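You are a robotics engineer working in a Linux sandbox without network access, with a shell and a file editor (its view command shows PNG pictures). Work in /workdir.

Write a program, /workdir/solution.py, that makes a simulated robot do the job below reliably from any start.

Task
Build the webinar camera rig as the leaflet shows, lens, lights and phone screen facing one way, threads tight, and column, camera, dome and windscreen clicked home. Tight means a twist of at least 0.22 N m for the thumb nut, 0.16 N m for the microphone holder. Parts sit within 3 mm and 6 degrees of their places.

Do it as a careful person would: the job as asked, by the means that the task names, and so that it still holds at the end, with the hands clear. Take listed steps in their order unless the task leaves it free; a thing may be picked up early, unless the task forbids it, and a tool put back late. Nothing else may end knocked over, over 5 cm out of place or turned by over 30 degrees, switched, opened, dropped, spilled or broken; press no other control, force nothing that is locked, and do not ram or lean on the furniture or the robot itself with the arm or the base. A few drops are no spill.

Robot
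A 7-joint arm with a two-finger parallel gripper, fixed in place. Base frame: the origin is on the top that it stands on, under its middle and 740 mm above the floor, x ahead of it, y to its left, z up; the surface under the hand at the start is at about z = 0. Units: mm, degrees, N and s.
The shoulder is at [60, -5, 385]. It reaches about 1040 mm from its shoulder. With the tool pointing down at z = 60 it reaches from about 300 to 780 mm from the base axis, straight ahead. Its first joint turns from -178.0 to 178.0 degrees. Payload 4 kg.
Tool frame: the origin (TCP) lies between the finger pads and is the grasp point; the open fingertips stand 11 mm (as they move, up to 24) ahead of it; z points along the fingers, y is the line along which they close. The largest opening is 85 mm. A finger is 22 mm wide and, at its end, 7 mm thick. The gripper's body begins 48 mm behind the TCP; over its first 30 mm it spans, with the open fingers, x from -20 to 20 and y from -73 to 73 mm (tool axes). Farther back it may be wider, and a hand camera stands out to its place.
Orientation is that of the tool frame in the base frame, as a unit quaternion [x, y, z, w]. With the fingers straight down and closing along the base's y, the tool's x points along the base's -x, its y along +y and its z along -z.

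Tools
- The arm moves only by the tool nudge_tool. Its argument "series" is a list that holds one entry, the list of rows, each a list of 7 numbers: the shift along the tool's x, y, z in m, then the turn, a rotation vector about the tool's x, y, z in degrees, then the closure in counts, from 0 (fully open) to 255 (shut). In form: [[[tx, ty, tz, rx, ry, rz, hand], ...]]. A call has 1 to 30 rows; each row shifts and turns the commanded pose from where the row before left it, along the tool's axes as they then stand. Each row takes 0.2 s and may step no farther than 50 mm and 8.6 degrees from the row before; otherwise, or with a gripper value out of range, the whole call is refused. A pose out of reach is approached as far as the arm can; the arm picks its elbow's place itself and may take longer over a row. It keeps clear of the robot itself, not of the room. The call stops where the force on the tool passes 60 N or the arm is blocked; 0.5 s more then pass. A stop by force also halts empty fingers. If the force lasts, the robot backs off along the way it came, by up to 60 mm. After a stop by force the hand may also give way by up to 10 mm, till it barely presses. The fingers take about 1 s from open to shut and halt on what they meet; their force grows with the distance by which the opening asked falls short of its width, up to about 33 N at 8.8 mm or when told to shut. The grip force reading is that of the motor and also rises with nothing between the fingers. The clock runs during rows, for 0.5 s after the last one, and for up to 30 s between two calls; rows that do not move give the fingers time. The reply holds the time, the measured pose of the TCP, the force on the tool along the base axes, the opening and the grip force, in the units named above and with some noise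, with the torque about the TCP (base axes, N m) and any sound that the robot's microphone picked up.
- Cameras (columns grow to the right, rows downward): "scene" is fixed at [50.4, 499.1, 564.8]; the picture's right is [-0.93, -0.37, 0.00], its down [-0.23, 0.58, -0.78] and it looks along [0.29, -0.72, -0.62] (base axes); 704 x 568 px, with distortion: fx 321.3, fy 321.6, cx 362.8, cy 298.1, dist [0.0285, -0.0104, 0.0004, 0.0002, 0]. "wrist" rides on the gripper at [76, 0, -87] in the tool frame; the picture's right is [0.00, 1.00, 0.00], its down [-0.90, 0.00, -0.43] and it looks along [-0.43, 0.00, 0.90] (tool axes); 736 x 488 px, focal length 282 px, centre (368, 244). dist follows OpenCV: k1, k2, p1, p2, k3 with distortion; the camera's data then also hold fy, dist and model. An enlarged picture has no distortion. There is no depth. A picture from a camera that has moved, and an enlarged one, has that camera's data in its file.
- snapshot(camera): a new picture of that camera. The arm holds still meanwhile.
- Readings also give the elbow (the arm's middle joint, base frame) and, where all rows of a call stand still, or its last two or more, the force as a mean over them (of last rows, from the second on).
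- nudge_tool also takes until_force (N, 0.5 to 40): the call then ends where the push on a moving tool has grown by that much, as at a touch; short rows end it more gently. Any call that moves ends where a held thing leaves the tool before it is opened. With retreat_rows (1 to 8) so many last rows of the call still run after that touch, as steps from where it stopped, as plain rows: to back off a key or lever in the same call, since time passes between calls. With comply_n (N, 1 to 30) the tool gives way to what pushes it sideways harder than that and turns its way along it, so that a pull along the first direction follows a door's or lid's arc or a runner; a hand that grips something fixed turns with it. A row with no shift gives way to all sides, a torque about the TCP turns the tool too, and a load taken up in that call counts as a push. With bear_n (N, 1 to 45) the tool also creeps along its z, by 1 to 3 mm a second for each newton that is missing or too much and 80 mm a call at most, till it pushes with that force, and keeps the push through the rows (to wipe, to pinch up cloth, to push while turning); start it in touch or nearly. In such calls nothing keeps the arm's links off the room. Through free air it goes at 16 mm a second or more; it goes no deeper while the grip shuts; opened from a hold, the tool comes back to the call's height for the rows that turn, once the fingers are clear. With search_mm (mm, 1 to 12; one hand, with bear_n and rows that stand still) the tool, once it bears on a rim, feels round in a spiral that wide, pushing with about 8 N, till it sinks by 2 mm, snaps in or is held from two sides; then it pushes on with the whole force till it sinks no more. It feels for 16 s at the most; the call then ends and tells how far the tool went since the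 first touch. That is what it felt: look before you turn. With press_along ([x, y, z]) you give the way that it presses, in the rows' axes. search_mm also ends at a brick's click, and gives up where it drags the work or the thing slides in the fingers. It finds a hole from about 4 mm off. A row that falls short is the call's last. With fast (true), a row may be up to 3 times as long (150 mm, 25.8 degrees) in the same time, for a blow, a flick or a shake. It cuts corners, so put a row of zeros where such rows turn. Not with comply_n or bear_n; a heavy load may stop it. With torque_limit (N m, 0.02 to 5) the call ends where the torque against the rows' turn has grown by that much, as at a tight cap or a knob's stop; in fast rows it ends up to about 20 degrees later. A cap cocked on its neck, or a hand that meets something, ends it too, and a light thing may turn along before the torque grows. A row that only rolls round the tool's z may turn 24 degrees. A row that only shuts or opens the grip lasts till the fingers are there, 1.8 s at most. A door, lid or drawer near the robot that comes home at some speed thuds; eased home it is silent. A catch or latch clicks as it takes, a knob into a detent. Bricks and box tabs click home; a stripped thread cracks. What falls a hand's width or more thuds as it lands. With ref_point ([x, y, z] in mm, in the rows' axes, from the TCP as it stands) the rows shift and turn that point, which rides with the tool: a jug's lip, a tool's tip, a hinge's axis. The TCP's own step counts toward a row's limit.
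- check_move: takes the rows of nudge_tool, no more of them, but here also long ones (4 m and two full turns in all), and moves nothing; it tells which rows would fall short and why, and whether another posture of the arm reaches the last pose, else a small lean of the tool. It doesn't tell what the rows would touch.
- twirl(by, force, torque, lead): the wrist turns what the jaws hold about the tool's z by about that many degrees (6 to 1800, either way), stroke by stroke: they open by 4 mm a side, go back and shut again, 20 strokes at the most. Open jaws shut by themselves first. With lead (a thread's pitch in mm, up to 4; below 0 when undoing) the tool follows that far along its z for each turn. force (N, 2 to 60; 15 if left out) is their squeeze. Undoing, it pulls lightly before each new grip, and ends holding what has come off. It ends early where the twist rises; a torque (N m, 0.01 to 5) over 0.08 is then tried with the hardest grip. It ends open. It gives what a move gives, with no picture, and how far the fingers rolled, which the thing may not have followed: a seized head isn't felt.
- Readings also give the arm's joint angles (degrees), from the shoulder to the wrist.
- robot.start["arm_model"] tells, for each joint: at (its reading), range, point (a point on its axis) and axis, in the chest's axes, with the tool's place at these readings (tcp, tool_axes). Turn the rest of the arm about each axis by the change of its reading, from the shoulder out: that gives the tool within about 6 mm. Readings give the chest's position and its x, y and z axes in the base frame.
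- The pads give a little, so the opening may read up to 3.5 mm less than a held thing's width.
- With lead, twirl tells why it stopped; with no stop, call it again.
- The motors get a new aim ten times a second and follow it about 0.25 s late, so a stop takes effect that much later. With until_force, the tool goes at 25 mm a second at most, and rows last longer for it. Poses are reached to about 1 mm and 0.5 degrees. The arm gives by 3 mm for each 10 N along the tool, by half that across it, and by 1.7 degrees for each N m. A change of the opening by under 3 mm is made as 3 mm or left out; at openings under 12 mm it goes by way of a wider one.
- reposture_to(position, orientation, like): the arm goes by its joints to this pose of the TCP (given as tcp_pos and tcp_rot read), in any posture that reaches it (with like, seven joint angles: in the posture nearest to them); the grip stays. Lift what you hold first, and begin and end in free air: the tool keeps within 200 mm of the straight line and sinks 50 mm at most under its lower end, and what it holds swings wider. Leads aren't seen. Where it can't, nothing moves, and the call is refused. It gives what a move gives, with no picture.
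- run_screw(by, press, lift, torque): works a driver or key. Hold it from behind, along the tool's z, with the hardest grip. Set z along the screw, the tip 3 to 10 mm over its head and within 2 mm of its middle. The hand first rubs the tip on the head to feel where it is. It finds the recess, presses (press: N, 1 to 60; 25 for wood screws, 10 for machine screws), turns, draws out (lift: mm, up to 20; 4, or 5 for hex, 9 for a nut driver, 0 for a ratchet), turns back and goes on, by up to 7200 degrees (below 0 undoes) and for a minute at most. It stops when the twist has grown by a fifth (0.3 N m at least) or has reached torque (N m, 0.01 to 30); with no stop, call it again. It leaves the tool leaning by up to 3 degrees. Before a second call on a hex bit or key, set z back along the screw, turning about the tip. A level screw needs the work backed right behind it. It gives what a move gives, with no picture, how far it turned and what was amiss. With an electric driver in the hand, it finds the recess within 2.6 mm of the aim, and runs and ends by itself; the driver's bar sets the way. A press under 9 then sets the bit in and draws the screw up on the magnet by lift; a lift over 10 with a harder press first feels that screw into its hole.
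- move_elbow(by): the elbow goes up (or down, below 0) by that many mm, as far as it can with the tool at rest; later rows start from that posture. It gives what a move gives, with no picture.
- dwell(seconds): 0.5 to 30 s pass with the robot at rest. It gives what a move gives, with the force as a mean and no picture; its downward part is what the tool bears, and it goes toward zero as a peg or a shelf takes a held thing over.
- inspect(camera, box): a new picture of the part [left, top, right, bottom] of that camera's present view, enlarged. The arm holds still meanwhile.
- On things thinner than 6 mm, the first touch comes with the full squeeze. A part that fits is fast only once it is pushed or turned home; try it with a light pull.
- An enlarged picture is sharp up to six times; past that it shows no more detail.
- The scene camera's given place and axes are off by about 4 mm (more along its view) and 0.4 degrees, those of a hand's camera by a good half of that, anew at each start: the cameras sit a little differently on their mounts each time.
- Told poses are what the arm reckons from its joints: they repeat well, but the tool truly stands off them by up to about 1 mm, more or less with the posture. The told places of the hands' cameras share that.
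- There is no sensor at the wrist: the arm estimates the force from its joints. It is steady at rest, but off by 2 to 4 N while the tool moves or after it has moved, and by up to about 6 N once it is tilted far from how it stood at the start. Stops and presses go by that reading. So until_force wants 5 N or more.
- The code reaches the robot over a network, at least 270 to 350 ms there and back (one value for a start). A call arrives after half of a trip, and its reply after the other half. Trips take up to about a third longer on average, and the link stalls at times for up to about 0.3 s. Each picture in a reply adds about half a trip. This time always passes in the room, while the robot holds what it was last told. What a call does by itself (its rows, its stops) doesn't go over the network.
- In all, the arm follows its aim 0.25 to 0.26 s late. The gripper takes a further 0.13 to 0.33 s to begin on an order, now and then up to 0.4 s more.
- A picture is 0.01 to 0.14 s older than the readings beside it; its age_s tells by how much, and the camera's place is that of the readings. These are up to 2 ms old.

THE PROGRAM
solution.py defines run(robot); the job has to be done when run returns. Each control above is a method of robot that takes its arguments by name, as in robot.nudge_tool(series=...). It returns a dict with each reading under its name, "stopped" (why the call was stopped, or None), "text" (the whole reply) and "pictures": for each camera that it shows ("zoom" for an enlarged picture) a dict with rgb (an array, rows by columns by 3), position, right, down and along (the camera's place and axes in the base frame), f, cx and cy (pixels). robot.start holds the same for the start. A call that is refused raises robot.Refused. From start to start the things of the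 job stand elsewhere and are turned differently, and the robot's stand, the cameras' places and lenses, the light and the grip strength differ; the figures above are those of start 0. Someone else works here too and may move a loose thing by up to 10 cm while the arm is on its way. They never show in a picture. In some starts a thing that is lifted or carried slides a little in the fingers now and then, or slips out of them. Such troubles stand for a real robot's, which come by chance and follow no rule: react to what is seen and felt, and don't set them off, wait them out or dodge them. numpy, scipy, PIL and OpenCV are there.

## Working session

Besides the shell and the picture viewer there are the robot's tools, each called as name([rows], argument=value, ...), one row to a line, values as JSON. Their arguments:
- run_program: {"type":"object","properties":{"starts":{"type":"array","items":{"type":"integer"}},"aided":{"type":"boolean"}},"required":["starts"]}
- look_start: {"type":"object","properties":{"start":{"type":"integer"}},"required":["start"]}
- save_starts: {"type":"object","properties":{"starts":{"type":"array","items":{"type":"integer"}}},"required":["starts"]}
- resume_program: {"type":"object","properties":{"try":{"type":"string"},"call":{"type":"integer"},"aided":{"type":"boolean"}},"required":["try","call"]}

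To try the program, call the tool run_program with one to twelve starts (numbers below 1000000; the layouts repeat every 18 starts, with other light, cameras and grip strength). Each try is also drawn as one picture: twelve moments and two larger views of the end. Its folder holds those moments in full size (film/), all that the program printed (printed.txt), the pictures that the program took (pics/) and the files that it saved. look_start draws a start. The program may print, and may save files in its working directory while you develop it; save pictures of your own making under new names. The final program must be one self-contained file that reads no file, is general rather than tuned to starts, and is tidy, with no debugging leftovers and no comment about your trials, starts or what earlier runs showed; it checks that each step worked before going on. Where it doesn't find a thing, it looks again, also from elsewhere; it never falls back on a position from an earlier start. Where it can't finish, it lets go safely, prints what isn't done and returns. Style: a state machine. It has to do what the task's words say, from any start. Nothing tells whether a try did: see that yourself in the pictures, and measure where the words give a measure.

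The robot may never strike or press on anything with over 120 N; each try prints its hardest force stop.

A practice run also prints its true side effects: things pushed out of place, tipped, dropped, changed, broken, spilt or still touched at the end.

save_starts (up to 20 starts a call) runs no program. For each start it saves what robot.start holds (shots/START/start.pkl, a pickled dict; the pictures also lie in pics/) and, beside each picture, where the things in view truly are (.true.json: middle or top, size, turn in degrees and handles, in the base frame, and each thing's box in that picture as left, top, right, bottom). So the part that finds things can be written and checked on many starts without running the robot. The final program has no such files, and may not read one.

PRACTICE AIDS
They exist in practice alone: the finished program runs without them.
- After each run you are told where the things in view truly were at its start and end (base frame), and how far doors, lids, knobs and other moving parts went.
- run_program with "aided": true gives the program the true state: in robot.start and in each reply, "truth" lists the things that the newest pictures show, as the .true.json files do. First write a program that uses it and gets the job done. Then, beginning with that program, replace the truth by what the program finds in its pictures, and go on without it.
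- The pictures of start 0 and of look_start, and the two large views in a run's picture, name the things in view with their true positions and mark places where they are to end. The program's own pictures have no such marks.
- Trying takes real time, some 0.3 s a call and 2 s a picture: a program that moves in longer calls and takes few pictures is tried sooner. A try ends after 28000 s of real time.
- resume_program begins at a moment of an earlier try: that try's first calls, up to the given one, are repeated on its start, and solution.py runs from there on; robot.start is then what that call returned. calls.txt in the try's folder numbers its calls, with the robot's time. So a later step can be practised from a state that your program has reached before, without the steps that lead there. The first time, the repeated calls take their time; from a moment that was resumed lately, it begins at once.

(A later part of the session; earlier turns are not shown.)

View /workdir/tmp/a.jpg

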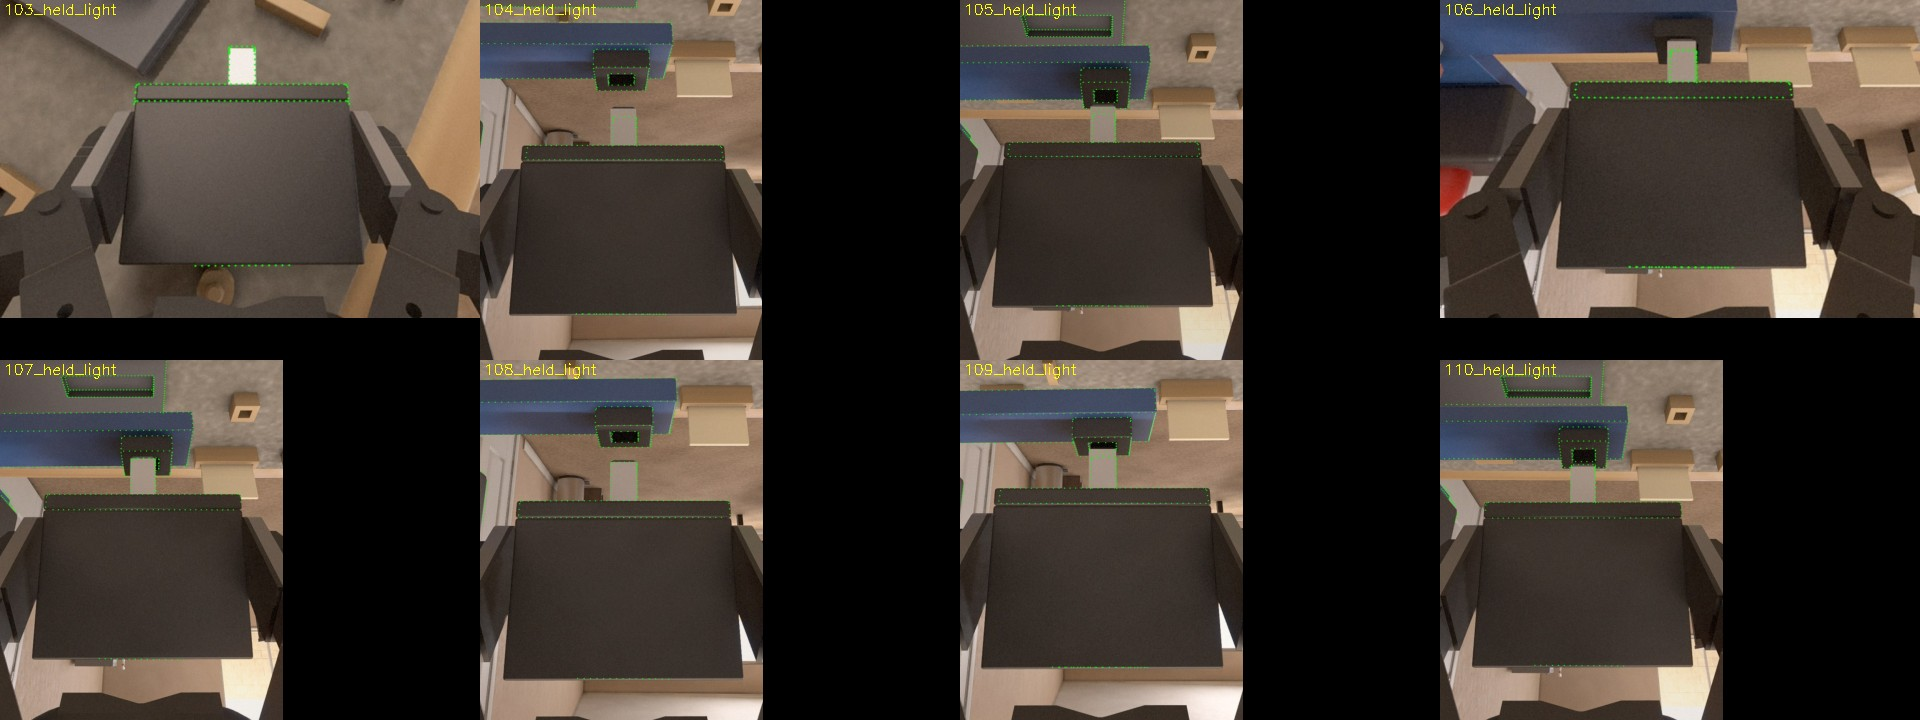

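```bash
cd /workdir && cat src/n_builder.py
```

```text
# ------------------------------------------------------------ state machine

class Builder:
    """Each state is a method that does one thing, checks it and returns the next state."""

    PATIENCE = {"setbacks": 12, "moves": 12, "clearings": 2, "aims": 6, "searches": 3, "screwings": 4, "presses": 3,
                "rightings": 3}

    def __init__(self, robot):
        self.arm = Arm(robot)
        self.bench = Bench(self.arm)
        self.rig = {"base": self.bench.base}
        self.step = self.part = self.move = self.held = self.gripped = None
        self.drift = np.eye(4)
        self.clearing = self.stuck = False
        self.tries = collections.Counter()

    def run(self, state):
        while state:
            try:
                state = state()
            except (Trouble, ValueError, IndexError, cv2.error) as trouble:
                print(f"{self.step.name if self.step else 'survey'}: {trouble}")
                self.stuck = isinstance(trouble, NoWay)
                state = self.recover if state != self.finish else None

    def may_try(self, what):
        self.tries[self.step, what] += 1
        return self.tries[self.step, what] <= self.PATIENCE[what]

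    # ---- what is where

    def goals(self):
        """Where every part is to end, going by the parts that are built in already."""
        goals = {name: thing.pose for name, thing in self.rig.items()}
        for step in STEPS:
            goals.setdefault(step.name, goals[step.on] @ step.place)
        return goals

    def seat(self):
        return self.goals()[self.step.name]

    def loose(self):
        return [t for t in self.bench.parts if t not in self.rig.values()]

    def planner(self, part, step):
        goals = self.goals()
        coming = [(SHAPES[s.kind], goals[s.name]) for s in STEPS[:STEPS.index(step)] if s.name not in self.rig]
        return Planner(self.arm, self.bench, part, step, goals[step.name], coming)

    def turn_of(self, part):
        """The last step that is still to come for a part of this kind."""
        return [step for step in STEPS if step.kind == part.kind and step.name not in self.rig][-1]

    def bystanders(self):
        """The loose parts that may be put out of the way."""
        return [t for t in self.loose() if t is not self.part and t.pose is not None and not t.racked
                and self.tries[self.turn_of(t), "clearings"] < self.PATIENCE["clearings"]]

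    def clear(self, part):
        self.part, self.step, self.clearing = part, self.turn_of(part), True
        self.may_try("clearings")
        return self.find

    def destination(self):
        """Where the held part is to go, turned as planned."""
        return self.drift @ self.seat() @ self.move.end_spin if self.move.final else self.move.end

    def in_hand(self):
        return self.arm.tool @ self.held

    def height(self):
        """How far the held part is over its destination."""
        return (self.in_hand() - self.destination())[2, 3]

    def carrying(self, held):
        self.held, self.arm.load = held, None if held is None else (self.part.shape, held)

    def check_grip(self):
        self.part.last_seen = apply(self.in_hand(), self.part.shape.middle)
        if self.arm.opening < self.move.empty:
            self.carrying(None)
            self.arm.entered = False
            raise Trouble("the part has slipped out")

    def see_held(self, view=None):
        """Finds out how the part sits in the fingers; after every other failure it is readier to believe in a slide."""
        arm, shape, doubtful = self.arm, self.part.shape, self.tries[self.step, "searches"] % 2
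        self.check_grip()
        if self.part.kind == FOAM:
            shape = shape.squashed(self.gripped[1, :3], arm.opening)
        view = view or arm.photograph(apply(self.in_hand(), shape.box(10)))
        evidence = self.bench.evidence([view], self.part.last_seen)[0]
        T, slid = fit_held(shape, view.tool @ self.gripped, evidence, SLIGHT_LEAD if doubtful else SURE_LEAD,
                           self.move.askew, [(t.shape, self.drift @ t.pose) for t in self.rig.values()])
        self.carrying(inverse(view.tool) @ T)
        if slid and not doubtful:
            self.gripped = self.held

    # ---- states: choosing and fetching

    def survey(self):
        self.bench.survey()
        return self.choose

    def choose(self):
        self.step, self.clearing = next((step for step in STEPS if step.name not in self.rig), None), False
        if self.step is None:
            return self.finish
        self.part = min((t for t in self.loose() if t.kind == self.step.kind),
                        key=lambda t: np.inf if t.pose is None else np.linalg.norm(t.middle - self.seat()[:3, 3]))
        for other in self.bystanders():
            if self.planner(other, self.turn_of(other)).will_be_in_the_way():
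                return self.clear(other)
        return self.find

    def find(self):
        part, bench = self.part, self.bench
        if part.pose is None:
            bench.look_for(part)
        if part.pose is not None and not part.views and not part.racked:
            bench.examine(part)
        if part.pose is None:
            raise Trouble("the part isn't to be seen")
        part.searches = 0
        return self.plan

    def plan(self):
        if not self.may_try("moves"):
            return self.finish
        self.bench.follow_leaflet()
        planner, self.drift = self.planner(self.part, self.step), np.eye(4)
        self.move = planner.clear_away() if self.clearing else planner.onward()
        if self.move is None and not self.clearing and (other := planner.hindrance(self.bystanders())):
            return self.clear(other)
        self.move = self.move or planner.haul()
        if self.move is None and self.clearing:
            return self.choose
        if self.move is None:
            self.part.doubt()
            raise Trouble("there is no way to take the part")
        return self.reach

    def reach(self):
        arm, part, move = self.arm, self.part, self.move
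        grasp = move.start_spin @ move.grasp
        tool = part.pose @ grasp
        arm.grip(move.width + 2 * move.slack)
        if not arm.travel(tool @ BACK, self.bench.room(), [tool, moved(tool, LIFT * Z)]):
            part.shun(move)
            raise NoWay("no clear way to the part")
        if not self.bench.confirm(part, arm.photograph(part.frame(8))):
            part.doubt()
            raise Trouble("the part has moved")
        tool = part.pose @ grasp
        arm.enter(tool)
        if np.linalg.norm(arm.tool[:3, 3] - tool[:3, 3]) > 2.5:
            part.shun(move)
            part.doubt()
            raise Trouble("the hand met something on its way in")
        return self.take

    def take(self):
        arm, part, move = self.arm, self.part, self.move
        arm.grip(0)
        part.doubt()
        if not (move.empty if move.askew or part.kind == FOAM else 0.7 * move.width - 2) < arm.opening < move.width + 4:
            part.shun(move)
            raise Trouble(f"the fingers closed to {arm.opening:.1f} mm")
        move.start = part.pose @ move.start_spin
        held = inverse(arm.tool) @ move.start
        self.gripped = held if move.askew else squeezed(held, move.grasp)
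        self.carrying(self.gripped)
        part.pose, part.clicked, part.tight = None, False, False
        return self.lift

    def lift(self):
        """Draws the part straight up, and farther if it has slid down in the fingers meanwhile."""
        arm, move = self.arm, self.move
        over_seat = np.linalg.norm((move.start - self.seat())[:2, 3]) < 10
        for _ in range(3):
            rise = max(LIFT, over_seat * (self.step.depth + HOVER)) - (self.in_hand() - move.start)[2, 3]
            if rise < 3.5:
                break
            lifted = moved(arm.tool, min(rise, 60) * Z)
            arm.straight(lifted, mm=5, until_force=14)
            if lifted[2, 3] - arm.tool[2, 3] > 5:
                self.part.pose = self.in_hand()
                self.carrying(None)
                self.part.shun(move)
                raise Trouble("the part is stuck")
            self.see_held()
        return self.carry

    def bring(self, goal, rise):
        """Takes the held part to some height over a pose, if there is a way."""
        tool = goal @ inverse(self.held)
        return self.arm.travel(moved(tool, (rise + 6) * Z), self.bench.room(), [tool, tool @ BACK])

    def carry(self):
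        """Goes to the planned place, with the part turned as planned or in any other way that is as good."""
        move, planner = self.move, self.planner(self.part, self.step)
        clear = self.step.rest + 3 if move.final else 1
        poses = moved(self.destination(), clear * Z) @ spins(self.part.kind)
        unplanned = 1.5 * (np.arange(len(poses)) > 0)
        for T in itertools.islice(planner.placings(self.held, poses, move.end_slack, unplanned), 4):
            T = moved(T, -clear * Z)
            if self.bring(T, self.step.depth + HOVER if move.final else REST_RISE):
                move.end, move.end_spin = T, pose(self.seat()[:3, :3].T @ T[:3, :3])
                return self.align if move.final else self.put_down
        raise Trouble("no clear way with the part")

    def set_down(self):
        """Goes to some free place with a part that can't get where it was meant to."""
        move = self.move
        self.part.shun(move)
        self.see_held()
        move.final, move.end_slack = False, 5
        for move.end in itertools.islice(self.planner(self.part, self.step).set_downs(self.held, move.end_slack), 8):
            if self.bring(move.end, REST_RISE):
                return self.put_down
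        raise NoWay("no place to put the part down")

    def swerves(self, tool):
        """Whether a pose is too far from the tool's to go there without planning the way."""
        return np.linalg.norm((tool - self.arm.tool)[:2, 3]) > 12 or turn_between(tool, self.arm.tool) > 10

    def put_down(self):
        arm = self.arm
        self.see_held()
        tool = self.move.end @ inverse(self.held)
        if self.swerves(tool):
            return self.carry if self.may_try("aims") else self.finish
        arm.settle(moved(tool, REST_RISE * Z), 0.5, 1)
        arm.straight(moved(tool, -3 * Z), mm=2, until_force=5)
        self.check_grip()
        arm.ease_off()
        return self.let_go

    # ---- states: building in

    def align(self):
        arm, step = self.arm, self.step
        for _ in range(3):
            site = apply(self.seat(), CORNERS * (28, 28, 8) + Z * min(step.depth, 20))
            view = arm.photograph(np.vstack([site, apply(self.in_hand(), self.part.shape.box(4))]), tiles=2)
            self.see_held(view)
            self.drift = self.bench.track(self.rig.values(), view, site.mean(0), (self.part.shape, self.in_hand()))
            target = moved(self.destination(), (step.depth + 3) * Z)
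            if self.swerves(target @ inverse(self.held)):
                return self.carry if self.may_try("aims") else self.set_down
            near = np.linalg.norm((target - self.in_hand())[:2, 3]) < 1 and turn_between(target, self.in_hand()) < 1.5
            arm.settle(target @ inverse(self.held))
            if near:
                break
        return self.slip_on if step.kind == FOAM else self.insert

    def slip_on(self):
        """Lets foam spring back right over its seat, so that its hole is round again, and strokes it down."""
        arm, tool = self.arm, self.destination() @ inverse(self.held)
        arm.straight(moved(tool, (self.step.depth - 0.5) * Z), mm=2)
        self.check_grip()
        arm.load = None
        arm.sounds.clear()
        for opening in np.linspace(arm.opening, self.move.width - 1, 5)[1:]:
            arm.grip(opening)
            arm.pause()
        arm.straight(moved(tool, self.step.rest * Z), mm=2, until_force=10)
        self.part.clicked = "snap" in arm.sounds
        return self.let_go

    def work_in(self):
        """Pushes a part that has caught on its way in; if it won't sink, feels round for the hole and squares it."""
        arm, home, before = self.arm, self.step.rest + 2.5, np.inf
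        while home < self.height() < before - 1:
            before = self.height()
            arm.bear(PLAIN_PUSH)
        if self.height() > home:
            arm.bear(PLAIN_PUSH, search_mm=3.5)
            arm.straight(pose(self.destination()[:3, :3], self.in_hand()[:3, 3]) @ inverse(self.held), until_force=10)
        self.see_held()

    def insert(self):
        arm, step = self.arm, self.step
        arm.sounds.clear()
        arm.straight(moved(self.destination() @ inverse(self.held), -3 * Z), mm=2.5, until_force=7)
        if self.height() > step.rest + 2.5:
            self.work_in()
        self.check_grip()
        aside, height, lean = misfit(self.part.shape, self.destination(), self.in_hand())
        if height < min(step.rest + 4.5, step.depth - 1.5) and aside < 6 and lean < 9:
            return self.push_home
        arm.straight(moved(arm.tool, max(step.depth + HOVER - height, HOVER) * Z), mm=5, until_force=15)
        if not self.may_try("searches"):
            raise Trouble("the part doesn't go in")
        return self.align

    def push_home(self):
        arm = self.arm
        if self.step.click and "snap" not in arm.sounds:
            arm.bear(self.step.click, rows=15)
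        self.part.clicked = "snap" in arm.sounds
        arm.ease_off()
        return self.let_go

    def let_go(self):
        arm, part = self.arm, self.part
        part.pose, part.offered = self.in_hand(), self.move.final
        self.carrying(None)
        arm.grip(self.move.width + 2 * self.move.end_slack)
        arm.leave()
        return self.check if self.move.final else self.choose if self.clearing else self.find

    def check(self):
        """Looks how the part sits, and at what is still to be done to it."""
        part, step = self.part, self.step
        seat = nearest_spin(part.kind, self.seat(), part.pose)
        if not self.bench.look_at_seat(part, seat, step.depth):
            part.doubt()
            raise Trouble("the part isn't on its seat")
        aside, height, lean = misfit(part.shape, seat, part.pose)
        entered = aside < 2.5 and lean < 5 and height < max(step.rest + 5, step.depth - 4)
        if entered and step.twist and (not part.tight or height > 2.2) and self.may_try("screwings"):
            return self.screw
        proud = height > 2.5
        if entered and not step.twist and (proud or (step.click and not part.clicked)) and self.may_try("presses"):
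            return self.press
        crooked = sway(part.shape, seat, part.pose) > 2 and not step.click
        if not entered or proud or (crooked and self.may_try("rightings")):
            part.offered = False
            raise Trouble(f"the part sits {aside:.1f} mm aside, {height:.1f} mm high and {lean:.1f} degrees askew")
        self.bench.settle(part, seat)
        part.pose = part.pose @ inverse(seat) @ self.seat()
        self.rig[step.name] = part
        return self.choose

    def from_above(self, point, opening):
        """Brings the fingers, pointing down, over a point."""
        arm, room = self.arm, self.bench.room()
        arm.grip(opening)
        for tool in downward_tools(arm, self.bench.room(self.part), point):
            if arm.travel(tool @ BACK, room, [tool]):
                return tool
        raise NoWay("no clear way from above")

    def screw(self):
        arm, part, pinch = self.arm, self.part, HANDLING[self.part.kind][2][0]
        reach_down = min(pinch.size[2] - 1.5, 24)
        point = apply(part.pose, part.shape.middle * Z) * (1, 1, 0) + Z * (
            part.pose[2, 3] + part.shape.high[2] - reach_down + fingertip(pinch.width))
        tool = self.from_above(point, pinch.width + 10)
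        arm.enter(tool)
        arm.settle(tool)
        for _ in range(4):
            stop = arm.twirl(1.4 * self.step.twist)
            if stop:
                break
        part.tight = "twist" in stop
        arm.grip(pinch.width + 10)
        arm.leave()
        return self.check

    def press(self):
        arm, part = self.arm, self.part
        tool = self.from_above(apply(part.pose, part.shape.high * Z) + fingertip(0) * Z, 0)
        arm.sounds.clear()
        arm.enter(moved(tool, -3 * Z))
        if "snap" not in arm.sounds:
            arm.bear((self.step.click or PLAIN_PUSH) + 4 * self.tries[self.step, "presses"], rows=20)
        part.clicked = "snap" in arm.sounds or self.tries[self.step, "presses"] > 1
        arm.leave()
        return self.check

    # ---- states: when something goes wrong, and the end

    def recover(self):
        arm = self.arm
        if not self.may_try("setbacks"):
            return self.finish
        if self.held is not None:
            arm.pause()
            self.check_grip()
        elif arm.entered:
            arm.grip(max(arm.opening, self.move.width) + 2 * self.move.slack)
            arm.leave()
        if self.step is None:
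            return self.survey
        if self.stuck:
            arm.withdraw(self.bench.room())
        return self.set_down if self.held is not None else self.check if self.part.offered else self.find

    def finish(self):
        arm, missing = self.arm, [step.name for step in STEPS if step.name not in self.rig]
        print("Not done: " + ", ".join(missing) if missing else "The rig is built.")
        if self.held is not None:
            arm.straight(moved(arm.tool, -arm.tool[2, 3] * Z), mm=5, until_force=5)
            self.carrying(None)
            arm.grip(self.move.width + 2 * self.move.slack)
        if arm.entered:
            arm.leave()
        if self.bench.base.pose is not None:
            arm.withdraw(self.bench.room())


def run(robot):
    builder = Builder(robot)
    builder.run(builder.survey)
```

```bash
cd /workdir && cat src/e_views.py
```

```text
# ------------------------------------------------------------------- views

class Mount:
    """What the hand camera's told place is off by, in its own axes."""

    def __init__(self):
        self.error = np.zeros(6)
        self.fix = np.eye(4)

    def set(self, error):
        self.error = error
        self.fix = pose(Rotation.from_rotvec(error[3:]).as_matrix(), error[:3])


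class View:
    def __init__(self, picture, tool, opening, mount):
        axes = np.column_stack([picture["right"], picture["down"], picture["along"]])
        self.told = pose(Rotation.from_matrix(axes).as_matrix(), picture["position"])
        self.tool, self.opening, self.mount = tool, opening, mount
        if tool is not None:
            self.tool = pose(self.told[:3, :3] @ EYE[:3, :3].T, tool[:3, 3])
            self.told = self.tool @ EYE
        self.f, self.centre = picture["f"], np.array([picture["cx"], picture["cy"]]) - 0.5
        self.rgb = np.ascontiguousarray(picture["rgb"], np.uint8)
        self.size = np.array(self.rgb.shape[1::-1])
        self.cache, self.known_crests = {}, {}

    @property
    def camera(self):
        return self.told @ self.mount.fix

    @property
    def eye(self):
        return self.camera[:3, 3]

    def project(self, points):
        camera = self.camera
        local = (points - camera[:3, 3]) @ camera[:3, :3]
        depth = np.maximum(local[..., 2], 1e-3)
        return local[..., :2] * (self.f / depth)[..., None] + self.centre, depth

    def rays(self, pixels):
        flat = (pixels - self.centre) / self.f
        return np.concatenate([flat, np.ones_like(flat[..., :1])], -1) @ self.camera[:3, :3].T

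    def on_plane(self, pixels, height):
        rays = self.rays(pixels)
        return self.eye + rays * ((height - self.eye[2]) / np.minimum(rays[..., 2:], -1e-3))

    def in_frame(self, pixels, border=3):
        return np.all((pixels > border) & (pixels < self.size - 1 - border), -1)

    def shows(self, points, blockers=(), finger_margin=1.5):
        """Which points lie in the picture, with neither the fingers nor a blocker in front."""
        seen = self.in_frame(self.project(points)[0])
        hand = [] if self.tool is None else [(fingers(round(self.opening)), self.tool, finger_margin)]
        eye = self.eye
        for shape, T, grow in hand + [(*b, -0.3) for b in blockers]:
            middle = apply(T, shape.middle)
            share = np.clip((middle - eye) @ (points - eye).T / np.sum(np.square(points - eye), 1), 0, 1)
            miss = np.linalg.norm(eye + share[:, None] * (points - eye) - middle, axis=1)
            index = np.flatnonzero(seen & (miss < shape.radius + 2))
            if len(index):
                back = inverse(T)
                seen[index] = ~shape.hides(apply(back, points[index]), apply(back, eye), grow)
        return seen

    def free(self):
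        """A mask of the pixels that the hand doesn't cover."""
        mask = np.ones(self.rgb.shape[:2], np.float32)
        for box in screening_boxes(self.opening) if self.tool is not None else ():
            corners = apply(self.tool, box.corners(1.5))
            cv2.fillConvexPoly(mask, cv2.convexHull(np.clip(self.project(corners)[0], -3e4, 3e4).astype(np.int32)), 0)
        return mask

    def tones(self, level):
        """The picture on a scale that evens out bright and dark edges, halved `level` times."""
        if level not in self.cache:
            if level == 0:
                self.cache[0] = cv2.GaussianBlur(np.log(self.rgb.astype(np.float32) + 30), (0, 0), 0.7)
            else:
                self.cache[level] = cv2.pyrDown(self.tones(level - 1))
        return self.cache[level]

    def level_for(self, distance):
        return int(np.clip(np.log2(self.f / distance / 1.4), 0, 2))

    def edges(self, level, over_grain=False):
        """Thin edges as vectors of twice their angle, so that texture cancels out when blurred."""
        tones = self.tones(level)
        self.cache.clear()
        dx, dy = (cv2.Sobel(tones, -1, *order, scale=1 / 8) for order in ((1, 0), (0, 1)))
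        dx, dy = (2 * d - d.mean(-1, keepdims=True) for d in (dx, dy))
        field = np.dstack([np.mean(dx * dx - dy * dy, -1), np.mean(2 * dx * dy, -1)])
        power = np.linalg.norm(field, axis=-1) + 1e-9
        half = np.arctan2(field[..., 1], field[..., 0]) / 2
        grid = np.dstack(np.meshgrid(*map(np.arange, power.shape[::-1])))
        step = np.dstack([np.cos(half), np.sin(half)])
        crest = (power >= sample(power, grid + step)) & (power > sample(power, grid - step))
        if over_grain:
            slope = 2000 * np.sqrt(power)
            crest = crest * ramp(slope / np.maximum(cv2.medianBlur(np.uint8(np.minimum(slope, 255)), 21), 1), 2.2, 3.5)
        return -field * (crest / (power + 0.028 ** 2))[..., None]

    def crests(self, level):
        """The pixels that lie on edges, and the vectors of these."""
        if level not in self.known_crests:
            field = self.edges(level, over_grain=True)
            rows, columns = np.nonzero(np.linalg.norm(field, axis=-1) > 0.12)
            self.known_crests[level] = np.column_stack([columns, rows]) * 2.0 ** level, field[rows, columns]
        return self.known_crests[level]


def sample(image, pixels):
    flat = np.ascontiguousarray(pixels.reshape(-1, pixels.shape[-2], 2), np.float32)
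    values = cv2.remap(image, flat, None, cv2.INTER_LINEAR, borderMode=cv2.BORDER_REPLICATE)
    return values.reshape(pixels.shape[:-1] + image.shape[2:])


def edges_in_view(shape, T, view, blockers=(), most=400):
    index = shape.edges_seen(apply(inverse(T), view.eye))
    index = index[view.shows(apply(T, shape.edge[index]), blockers)]
    if len(index) > most:
        index = index[np.linspace(0, len(index) - 1, most).astype(int)]
    return index


def measure_edges(shape, T, view, index, reach):
    """Looks across each model edge, up to `reach` mm, for the picture's edge.

    Gives the points, the directions in which they were measured, the gaps in mm and the edges' strength.
    """
    points = apply(T, shape.edge[index])
    pixels, depth = view.project(points)
    along = view.project(points + 0.5 * shape.tangent[index] @ T[:3, :3].T)[0] - pixels
    per_mm = view.f / depth
    upright = np.linalg.norm(along, axis=1) > 0.08 * per_mm
    along = unit(along)
    across = along[:, ::-1] * (1, -1)
    span = max(reach * np.median(per_mm), 2.0)
    level = int(np.clip(np.log2(span / 5), 0, 3))
    steps = np.arange(-9, 10)
    step = span / 7
    grid = (pixels[:, None, None] + steps[:, None, None] * step * across[:, None, None]
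            + np.array([-1.3, 0, 1.3])[:, None] * 2 ** level * along[:, None, None])
    profile = sample(view.tones(level), grid.reshape(len(index), -1, 2) / 2 ** level)
    profile = profile.reshape(len(index), len(steps), 3, 3).mean(2)
    slope = (profile[:, 2:] - profile[:, :-2]) * (2 ** level / (2 * step))
    grey = slope.mean(-1)
    strength = np.sqrt(grey ** 2 + 3 * np.mean((slope - grey[..., None]) ** 2, -1))
    middle = strength[:, 1:-1]
    peak = (middle >= strength[:, :-2]) & (middle > strength[:, 2:])
    merit = peak * middle ** 2 / (middle ** 2 + 0.03 ** 2) * middle ** 0.3 * np.exp(-0.5 * (steps[2:-2] / 4.5) ** 2)
    best, rows = merit.argmax(1), np.arange(len(index))
    before, top, after = (strength[rows, best + k] for k in range(3))
    offset = steps[2:-2][best] + 0.5 * (before - after) / np.minimum(before - 2 * top + after, -1e-9)
    found = upright & (merit[rows, best] > 0)
    flat = (pixels - view.centre) / view.f
    direction = np.column_stack([across, -np.sum(across * flat, 1)]) @ view.camera[:3, :3].T
    trust = found * top ** 2 / (top ** 2 + 0.015 ** 2)
    return points, direction, np.where(found, offset, 0) * step / per_mm, trust, span / np.median(per_mm)


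def edge_equations(shape, T, view, index, reach, pivot):
    """Weighted equations for a small shift and turn (about the pivot) of the shape."""
    points, direction, gap, trust, reach = measure_edges(shape, T, view, index, reach)
    noise = np.hypot(0.12, 0.3 * np.linalg.norm(points - view.eye, axis=1) / view.f)
    weight = trust / (1 + (gap / (0.35 * reach)) ** 2) ** 2 / noise ** 2 * min(1, 40 / len(index))
    return np.hstack([direction, np.cross(points - pivot, direction)]), gap, weight


def nudged(T, pivot, step):
    return moved(turned_about(T, pivot, step[3:]), step[:3])


def leeway(mm, degrees, axes=np.eye(3)):
    """The weights of a guess that is good to so many mm and degrees along and about the axes."""
    weights = np.zeros((6, 6))
    weights[:3, :3] = axes / np.square(mm) @ axes.T
    weights[3:, 3:] = axes / np.square(np.radians(degrees)) @ axes.T
    return weights


def refine(shape, T, views, reaches=(4, 2.5, 1.5, 1, 0.7), prior=None, guess=None, blockers=(), pivot=None, most=400):
    """Fits the shape's edges to the pictures, held to the guess by the prior's weights.

    The shape's size is a seventh unknown, so that an outline that is a little off isn't taken for a change in depth.
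    """
    prior = np.pad(leeway(15, 25) if prior is None else prior, (0, 1))
    prior[6, 6] = (shape.radius / 0.4) ** 2
    guess = T if guess is None else guess
    pivot = shape.middle if pivot is None else pivot
    for reach in reaches:
        seen = [(view, edges_in_view(shape, T, view, blockers, most)) for view in views]
        for _ in range(2):
            centre = apply(T, pivot)
            turned = Rotation.from_matrix(T[:3, :3] @ guess[:3, :3].T).as_rotvec()
            A, b = prior.copy(), -prior @ np.r_[centre - apply(guess, pivot), turned, 0]
            for view, index in seen:
                if len(index) > 5:
                    J, gap, weight = edge_equations(shape, T, view, index, reach, centre)
                    J = np.column_stack([J, np.sum(J[:, :3] @ T[:3, :3] * (shape.edge[index] - shape.middle), 1)])
                    A += J.T * weight @ J
                    b += J.T @ (weight * gap)
            T = nudged(T, centre, np.linalg.solve(A, b)[:6])
    return T


def matches(shape, T, views, blockers=()):
    """From 0 to 1, how well the pictures show each visible edge point of the shape in its place."""
    found = [[]]
    for view in views:
        index = edges_in_view(shape, T, view, blockers, 1000)
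        if len(index) > 5:
            gap, trust = measure_edges(shape, T, view, index, 1.5)[2:4]
            found.append(trust * np.exp(-2 * gap ** 2))
    return np.concatenate(found)


def agreement(shape, T, views, blockers=()):
    """The share of the shape's visible edges that the pictures show in their places."""
    found = matches(shape, T, views, blockers)
    return found.sum() / (len(found) + 10)


def supports(shape, poses, views, blockers=()):
    """For rival poses: the edges that speak for each, less those that it asks for in vain."""
    found = [matches(shape, T, views, blockers) for T in poses]
    return np.array([np.sum(m - 0.4) for m in found]) / (np.mean([len(m) for m in found]) + 10)


def account(shape, T, view, level, blockers=()):
    """In mm: the picture's edges that a pose explains less those that would cross its faces, and its own edges."""
    index = edges_in_view(shape, T, view, blockers, 2000)
    if len(index) < 6:
        return 0.0, 0.0
    runs = shape.edge[index, None] + shape.tangent[index, None] * spread(-0.5, 0.5, 1 / 7)[:, None] * shape.gap
    runs, depth = view.project(apply(T, runs))
    (pixels, field), per_mm = view.crests(level), view.f / np.median(depth)
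    near = np.all((pixels > runs.min((0, 1)) - per_mm) & (pixels < runs.max((0, 1)) + per_mm), 1)
    pixels, field, ways = pixels[near], field[near], runs[:, -1] - runs[:, 0]
    gap, nearest = KDTree(runs.reshape(-1, 2)).query(pixels)
    gap, (dx, dy) = gap / per_mm, unit(ways)[nearest // 7].T
    explained = np.maximum(field[:, 0] * (dx * dx - dy * dy) + field[:, 1] * 2 * dx * dy, 0) * ramp(gap, 1.0, 0.4)
    back = inverse(T)
    places, on_face = shape.hits(apply(back, view.eye + 2 * depth.max() * view.rays(pixels)), apply(back, view.eye))
    on_face[on_face] = view.shows(apply(T, places[on_face]), blockers)
    crossing = np.sum(field ** 2, 1) * on_face * ramp(gap, 0.7, 1.3)
    return (explained.sum() - crossing.sum()) * 2 ** level / per_mm, np.linalg.norm(ways, axis=1).sum() * 7 / 6 / per_mm


def accounts(shape, poses, views, blockers):
    levels = [view.level_for(np.linalg.norm(view.eye - apply(poses[0], shape.middle))) for view in views]
    return np.sum([[account(shape, T, *seen, blockers) for T in poses] for seen in zip(views, levels)], 0).T


def best_fit(shape, expected, starts, views, prior, lead, blockers=(), pivot=None):
    """The expected pose, unless a fit from one of the starts explains the pictures better by a lead."""
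    reaches = (5, 2.5, 1.5, 1) if shape.radius > 60 else (3.5, 2.5, 1.5, 1)
    fits = [expected] + [refine(shape, T, views, reaches, prior, None, blockers, pivot, 150) for T in starts]
    merits, lengths = accounts(shape, fits, views, blockers)
    best = merits.argmax()
    rival = refine(shape, fits[best], views, (1, 0.7), prior, None, blockers, pivot)
    before, after = (agreement(shape, T, views, blockers) for T in (expected, rival))
    gain = (merits[best] - merits[0]) / (lengths[0] + 10)
    return (rival, after) if best and gain + min(after - before, 0) * 4 > lead else (expected, before)


class Group:
    """The edges that several things have near a point, to be fitted as one shape in the base frame."""

    def __init__(self, things, middle, radius):
        self.things, self.middle, self.radius = things, middle, radius
        self.edge = np.vstack([apply(T, shape.edge) for shape, T in things])
        self.tangent = np.vstack([shape.tangent @ T[:3, :3].T for shape, T in things])
        self.starts = np.cumsum([0] + [len(shape.edge) for shape, _ in things])
        self.near = np.linalg.norm(self.edge - middle, axis=1) < radius

    def edges_seen(self, eye):
        eyes = [apply(inverse(T), eye) for _, T in self.things]
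        index = np.concatenate([shape.edges_seen(e) + k for (shape, _), e, k in zip(self.things, eyes, self.starts)])
        index = index[self.near[index]]
        for (shape, T), local in zip(self.things, eyes):
            index = index[~shape.hides(apply(inverse(T), self.edge[index]), local, -0.4)]
        return index


def calibrate(views, board, fixed, reaches=(5, 4, 3, 2, 1.5, 1, 1, 0.7)):
    """Fits the camera's mount and the board's pose to the fingers and to the things that are fixed to the board."""
    mount, pads = views[0].mount, PadLines()
    priors = leeway([1.5, 1.5, 3], 0.25), leeway([50, 50, 0.7], [0.08, 0.08, 9])
    for reach in np.repeat(reaches, 2):
        centre = board[:3, 3]
        A = np.block([[priors[0], np.zeros((6, 6))], [np.zeros((6, 6)), priors[1]]])
        lean = Rotation.from_matrix(board[:3, :3]).apply(Z)
        b = -A @ np.r_[mount.error, 0, 0, centre[2], -lean[1], lean[0], 0]
        for view in views:
            shown = np.flatnonzero(view.in_frame(view.project(apply(view.tool, pads.edge))[0]))
            seen = [(shape, board @ T, edges_in_view(shape, board @ T, view), 1) for shape, T in fixed]
            for shape, T, index, on_board in [*seen, (pads, view.tool, shown, 0)]:
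                if len(index) > 20:
                    J, gap, weight = edge_equations(shape, T, view, index, reach if on_board else 0.7, centre)
                    turning = J[:, 3:] + np.cross(centre - view.eye, J[:, :3])
                    J = np.hstack([-J[:, :3] @ view.camera[:3, :3], -turning @ view.camera[:3, :3], on_board * J])
                    A += J.T * weight @ J
                    b += J.T @ (weight * gap)
        step = np.linalg.solve(A, b)
        mount.set(mount.error + step[:6])
        board = nudged(board, centre, step[6:])
    return board
```

```bash
cd /workdir && cat src/f_search.py; cat src/d_hand.py
```

```text
# ------------------------------------------------- what pictures say of poses

# Hue, its tolerance and the least saturation, all against the grey of the mat.
HUES = {"red": (-8, 24, 0.45), "orange": (-54, 15, 0.6), "yellow": (-82, 14, 0.55), "green": (-141, 20, 0.3),
        "teal": (177, 20, 0.3), "blue": (123, 25, 0.25), "pink": (10, 40, 0.12), "wood": (-55, 22, 0.24)}


def paint_evidence(tones, paint):
    """From -1 to 1, how much each pixel speaks for the paint."""
    light, red, blue = tones.mean(-1), tones[..., 0] - tones[..., 1], tones[..., 2] - tones[..., 1]
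    chroma = np.hypot(red, blue)
    grey = ramp(chroma, 0.3, 0.16)
    if paint in HUES:
        hue, tolerance, least = HUES[paint]
        off = np.abs((np.degrees(np.arctan2(blue, red)) - hue + 180) % 360 - 180)
        return 2 * ramp(off, 1.3 * tolerance, 0.7 * tolerance) * ramp(chroma, 0.8 * least, 1.2 * least) - 1
    if paint == "black":
        return 1.7 * ramp(chroma, 0.45, 0.25) * ramp(2 * np.minimum(blue, 0.12) - light, 0.1, 0.55) - 0.9
    if paint == "metal":
        return grey * (0.6 + 0.8 * ramp(np.abs(light), 0.12, 0.5)) - 0.7
    if paint == "white":
        return 2 * grey * ramp(light, 0.2, 0.5) - 1
    if paint == "paper":
        return 1.6 * grey * ramp(light, 0.05, 0.35) - 0.6
    if paint == "lamp":
        return 2 * ramp(tones[..., 1], 0.05, 0.45) * ramp(red, 0.45, 0.3) - 1
    if paint == "cream":
        return 1.6 * ramp(red, 0.2, 0.1) * ramp(light - blue, 0.1, 0.35) * ramp(chroma, 0.5, 0.35) - 0.8
    return 0.8 * grey - 0.5


class Evidence:
    """A view's maps of paints and of edge directions, at any blur."""

    def __init__(self, view, grey, distance):
        self.view, self.maps = view, {}
        self.level = view.level_for(distance)
        self.per_mm = view.f / distance / 2 ** self.level
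        self.free = self.halved(view.free, self.level)
        self.grey = grey.astype(np.float32)
        self.forget()

    def forget(self):
        """Drops what was made for the last search."""
        self.maps = {key: value for key, value in self.maps.items() if key == ("edges", 0)}
        self.open = cv2.copyMakeBorder(self.free, 1, 1, 1, 1, cv2.BORDER_CONSTANT)

    def explain(self, shape, T, filled=True):
        """Takes the pixels of a known thing, or only its outlines, out of all scores."""
        for outline in shape.outlines:
            pixels, depth = self.view.project(apply(T, outline))
            if depth.min() > 10:
                hull = cv2.convexHull(np.clip(8 * (pixels / 2 ** self.level + 1), -1e6, 1e6).astype(np.int32))
                cv2.polylines(self.open, [hull], True, 0, int(2 * self.per_mm) + 1, shift=3)
                if filled:
                    cv2.fillConvexPoly(self.open, hull, 0, shift=3)

    @staticmethod
    def halved(image, times):
        for _ in range(times):
            image = cv2.pyrDown(image)
        return image

    def paints(self, names):
        tones = np.log(self.halved(self.view.rgb.astype(np.float32), self.level) + 4) - self.grey
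        return [paint_evidence(tones, paint) * self.free for paint in names]

    def blurred(self, what, mm):
        """The map of the edges or of some paints, one under the other, and its pixels per pixel of the view."""
        if what == "open":
            return self.open, self.open.shape[::-1], 0.5 ** self.level
        if (what, 0) not in self.maps:
            self.maps[what, 0] = [m.astype(np.float16) for m in (
                [self.view.edges(self.level) * self.free[..., None]] if what == "edges" else self.paints(what))]
        if (what, mm) not in self.maps:
            self.maps = {key: value for key, value in self.maps.items() if key[0] != what or key[1] == 0}
            sigma = max(mm * self.per_mm, 0.8)
            times = int(max(np.log2(sigma), 0))
            maps = [self.halved(m.astype(np.float32), times) for m in self.maps[what, 0]]
            maps = [cv2.GaussianBlur(m, (0, 0), 0.85 * sigma / 2 ** times) for m in maps]
            gain = 2.5 * sigma if what == "edges" else 1
            maps = [cv2.copyMakeBorder(m * np.float32(gain), 1, 1, 1, 1, cv2.BORDER_CONSTANT) for m in maps]
            self.maps[what, mm] = np.vstack(maps), maps[0].shape[1::-1], 0.5 ** (self.level + times)
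        return self.maps[what, mm]

    def read(self, what, mm, flat, layer=0):
        """The map's values at points given on the camera's unit plane."""
        image, size, scale = self.blurred(what, mm)
        x, y = (np.clip(flat[k] * np.float32(self.view.f * scale) + np.float32(self.view.centre[k] * scale + 1),
                        0, size[k] - 1) for k in (0, 1))
        return cv2.remap(image, x, y + layer * size[1], cv2.INTER_LINEAR)

    def score(self, shape, poses, mm, stride=1):
        """How well the shape at each pose explains the picture's edges and paints, and what share of it is seen."""
        edge, tangent, skin, paint, length, area = shape.looks
        seen = inverse(self.view.camera) @ poses
        sight = np.argmax((inverse(seen)[:, :3, 3] - shape.middle) @ SIGHTS.T, 1)
        rot, pos = seen[:, :3, :3].astype(np.float32), seen[:, :3, 3:].astype(np.float32)

        def turned(points):
            return np.moveaxis(rot @ np.swapaxes(points[sight, ::stride], 1, 2), 1, 0)

        def flattened(points):
            p = turned(points) + np.moveaxis(pos, 1, 0)
            return p[:2] / np.maximum(p[2], 1)

        skin, edge = flattened(skin), flattened(edge)
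        paints = self.read(tuple(shape.paints), 0.6 * mm, skin, paint[sight, ::stride]) * self.read("open", 0, skin)
        shown = self.read("open", 0, edge)
        edges = (self.along_edges(edge, turned(tangent), mm) - 0.1) * shown
        return edges.mean(1) * length[sight] + 0.5 * paints.mean(1) * area[sight], shown.mean(1)

    def along_edges(self, flat, way, mm):
        """How well points that run some way (in the camera's axes) lie on the picture's edges."""
        dx, dy = way[:2] - flat * way[2]
        field = self.read("edges", mm, flat)
        along = (field[..., 0] * (dx * dx - dy * dy) + field[..., 1] * 2 * dx * dy) / (dx * dx + dy * dy + 1e-6)
        return np.clip(along, -0.3, 1)


def rough_mount(views):
    """The shift of the camera on its mount that puts the open fingers where the pictures show them."""
    pads = PadLines()
    shifts = np.array(list(itertools.product(np.arange(-6, 6.1, 0.6), np.arange(-6, 6.1, 0.6), range(-10, 11))))
    points = np.moveaxis(apply(inverse(EYE), pads.edge) - shifts[:, None], 2, 0).astype(np.float32)
    way = (pads.tangent @ EYE[:3, :3]).T[:, None]
    merit = 0
    for view in views:
        evidence = Evidence(view, np.zeros(3), 200)
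        evidence.free = np.ones_like(evidence.free)
        merit = merit + evidence.along_edges(points[:2] / points[2], way, 0.8).mean(1)
    return np.r_[shifts[merit.argmax()], 0, 0, 0]


def scores(shape, poses, evidence, mm, stride=1):
    """The mean score in the views that show each pose; it counts for less where these are few."""
    batches = np.array_split(poses, len(poses) // 3000 + 1)
    total, shown = np.hstack([np.sum([e.score(shape, batch, mm, stride) for e in evidence], 0) for batch in batches])
    return total / np.sqrt((shown + 0.01) * np.maximum(shown, min(len(evidence), 2.5)))


def distinct(shape, poses, merits, count, apart):
    """The best poses of which no two are alike."""
    order = np.argsort(-merits)[:400 * count]
    marks = apply(poses[order], shape.middle + shape.radius * np.array([0 * Z, Z, Y]))
    marks = marks[:, :2] if shape.round else marks
    left, chosen = np.ones(len(order), bool), []
    while left.any() and len(chosen) < count:
        k = left.argmax()
        chosen.append(order[k])
        left &= np.linalg.norm(marks - marks[k], axis=2).max(1) > apart
    return poses[chosen]


def evolve(shape, poses, rate, schedule, freedom=np.eye(6), brood=40):
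    """Improves each pose by random steps; the schedule lists blur and step, in mm. `rate` takes poses and blur."""
    random = np.random.default_rng(0)
    rows = np.arange(len(poses))
    for blur, step in schedule:
        steps = random.normal(size=(len(poses), brood, 6)) * (random.random((len(poses), brood, 6)) < 0.55)
        steps *= step * random.uniform(0.3, 1.2, (len(poses), brood, 1))
        steps[:, 0] = 0
        steps = (steps @ freedom).reshape(-1, 6)
        parents = np.repeat(poses, brood, 0)
        middles = apply(parents, shape.middle[None])[:, 0]
        young = moved(turned_about(parents, middles, steps[:, 3:] * 1.4 / shape.radius), steps[:, :3])
        merits = rate(young, blur).reshape(-1, brood)
        poses = young.reshape(-1, brood, 4, 4)[rows, merits.argmax(1)]
    return poses, merits.max(1)


def standings(ups, step, round_shape):
    """Orientations with each of the shape's directions `ups` pointing up, turned all round in steps."""
    found = []
    for up in ups:
        yaws = np.arange(0, 360, 360 if round_shape and abs(up[2]) > 0.99 else step)
        found.append(turn(Z, yaws) @ pose(Rotation.from_rotvec(swing(up, Z)).as_matrix()))
    return np.concatenate(found)


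# -------------------------------------------------------------------- hand

FULL_OPENING = 85.0
EYE = shift(76, 0, -87) @ turn(Y, -25.55) @ turn(Z, 90)


def fingertip(opening):
    """How far the fingertips stand ahead of the TCP; the linkage swings them forward as it shuts."""
    return np.sqrt(57.15 ** 2 - (opening / 2 - 5.5) ** 2) - 33


def finger_boxes(opening):
    half, tip = opening / 2, fingertip(opening)
    boxes = []
    for side in (1, -1):
        for width, inner, outer, back, front in ((22, 0, 7.5, -38, 0), (22, 0, 13.5, -42, -5), (34, -2, 32, -56, -41)):
            boxes.append(Box(width, sorted((side * (half + inner), side * (half + outer))),
                             (tip + back, tip + front), "hand"))
    return boxes + [Box(40, 2 * min(73, half + 52), (tip - 72, tip - 56), "hand"),
                    Box(40, 146, (-100, tip - 72), "hand")]


BODY_BOXES = [Box(78, 84, (-205, -97), "hand"), Box(92, 92, (-330, -205), "hand"),
              Box((-58, -28), 44, (-136, -84), "hand"), Box((30, 102), 30, (-132, -83), "hand"),
              Box((30, 84), 96, (-177, -137), "hand")]


def screening_boxes(opening):
    """What of the hand stands in its camera's way: between the knuckles there is a gap."""
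    tip, inner = fingertip(opening), np.clip(opening / 2 - 2, 1, 12)
    return finger_boxes(opening)[:-2] + [Box(40, 146, (-100, tip - 68), "hand")] + [
        Box(40, span, (tip - 72, tip - 56), "hand") for span in ((inner, 73), (-73, -inner))]


@functools.cache
def fingers(opening):
    return Shape(*screening_boxes(opening), gap=30, skin_gap=60)


class PadLines:
    """The lines of the fully open fingers that stand out in the hand camera's pictures."""

    ENDS = np.array([[(-11, 42.5, -25), (-11, 42.5, 4)], [(-6, 42.5, 10.2), (5, 42.5, 10.2)],
                     [(11, 43, 6.4), (11, 48, 6.4)], [(11, 43.8, -26), (11, 43.8, 4)],
                     [(11, 49, -26), (11, 49, -4)], [(11, 44.5, -27.3), (11, 48.3, -27.3)]])

    def __init__(self):
        ends = np.concatenate([self.ENDS, self.ENDS * (1, -1, 1)]) + (0.7, 0, -0.1)
        self.edge = np.concatenate([np.linspace(a, b, 10) for a, b in ends])
        self.tangent = np.repeat(unit(ends[:, 1] - ends[:, 0]), 10, 0)
```

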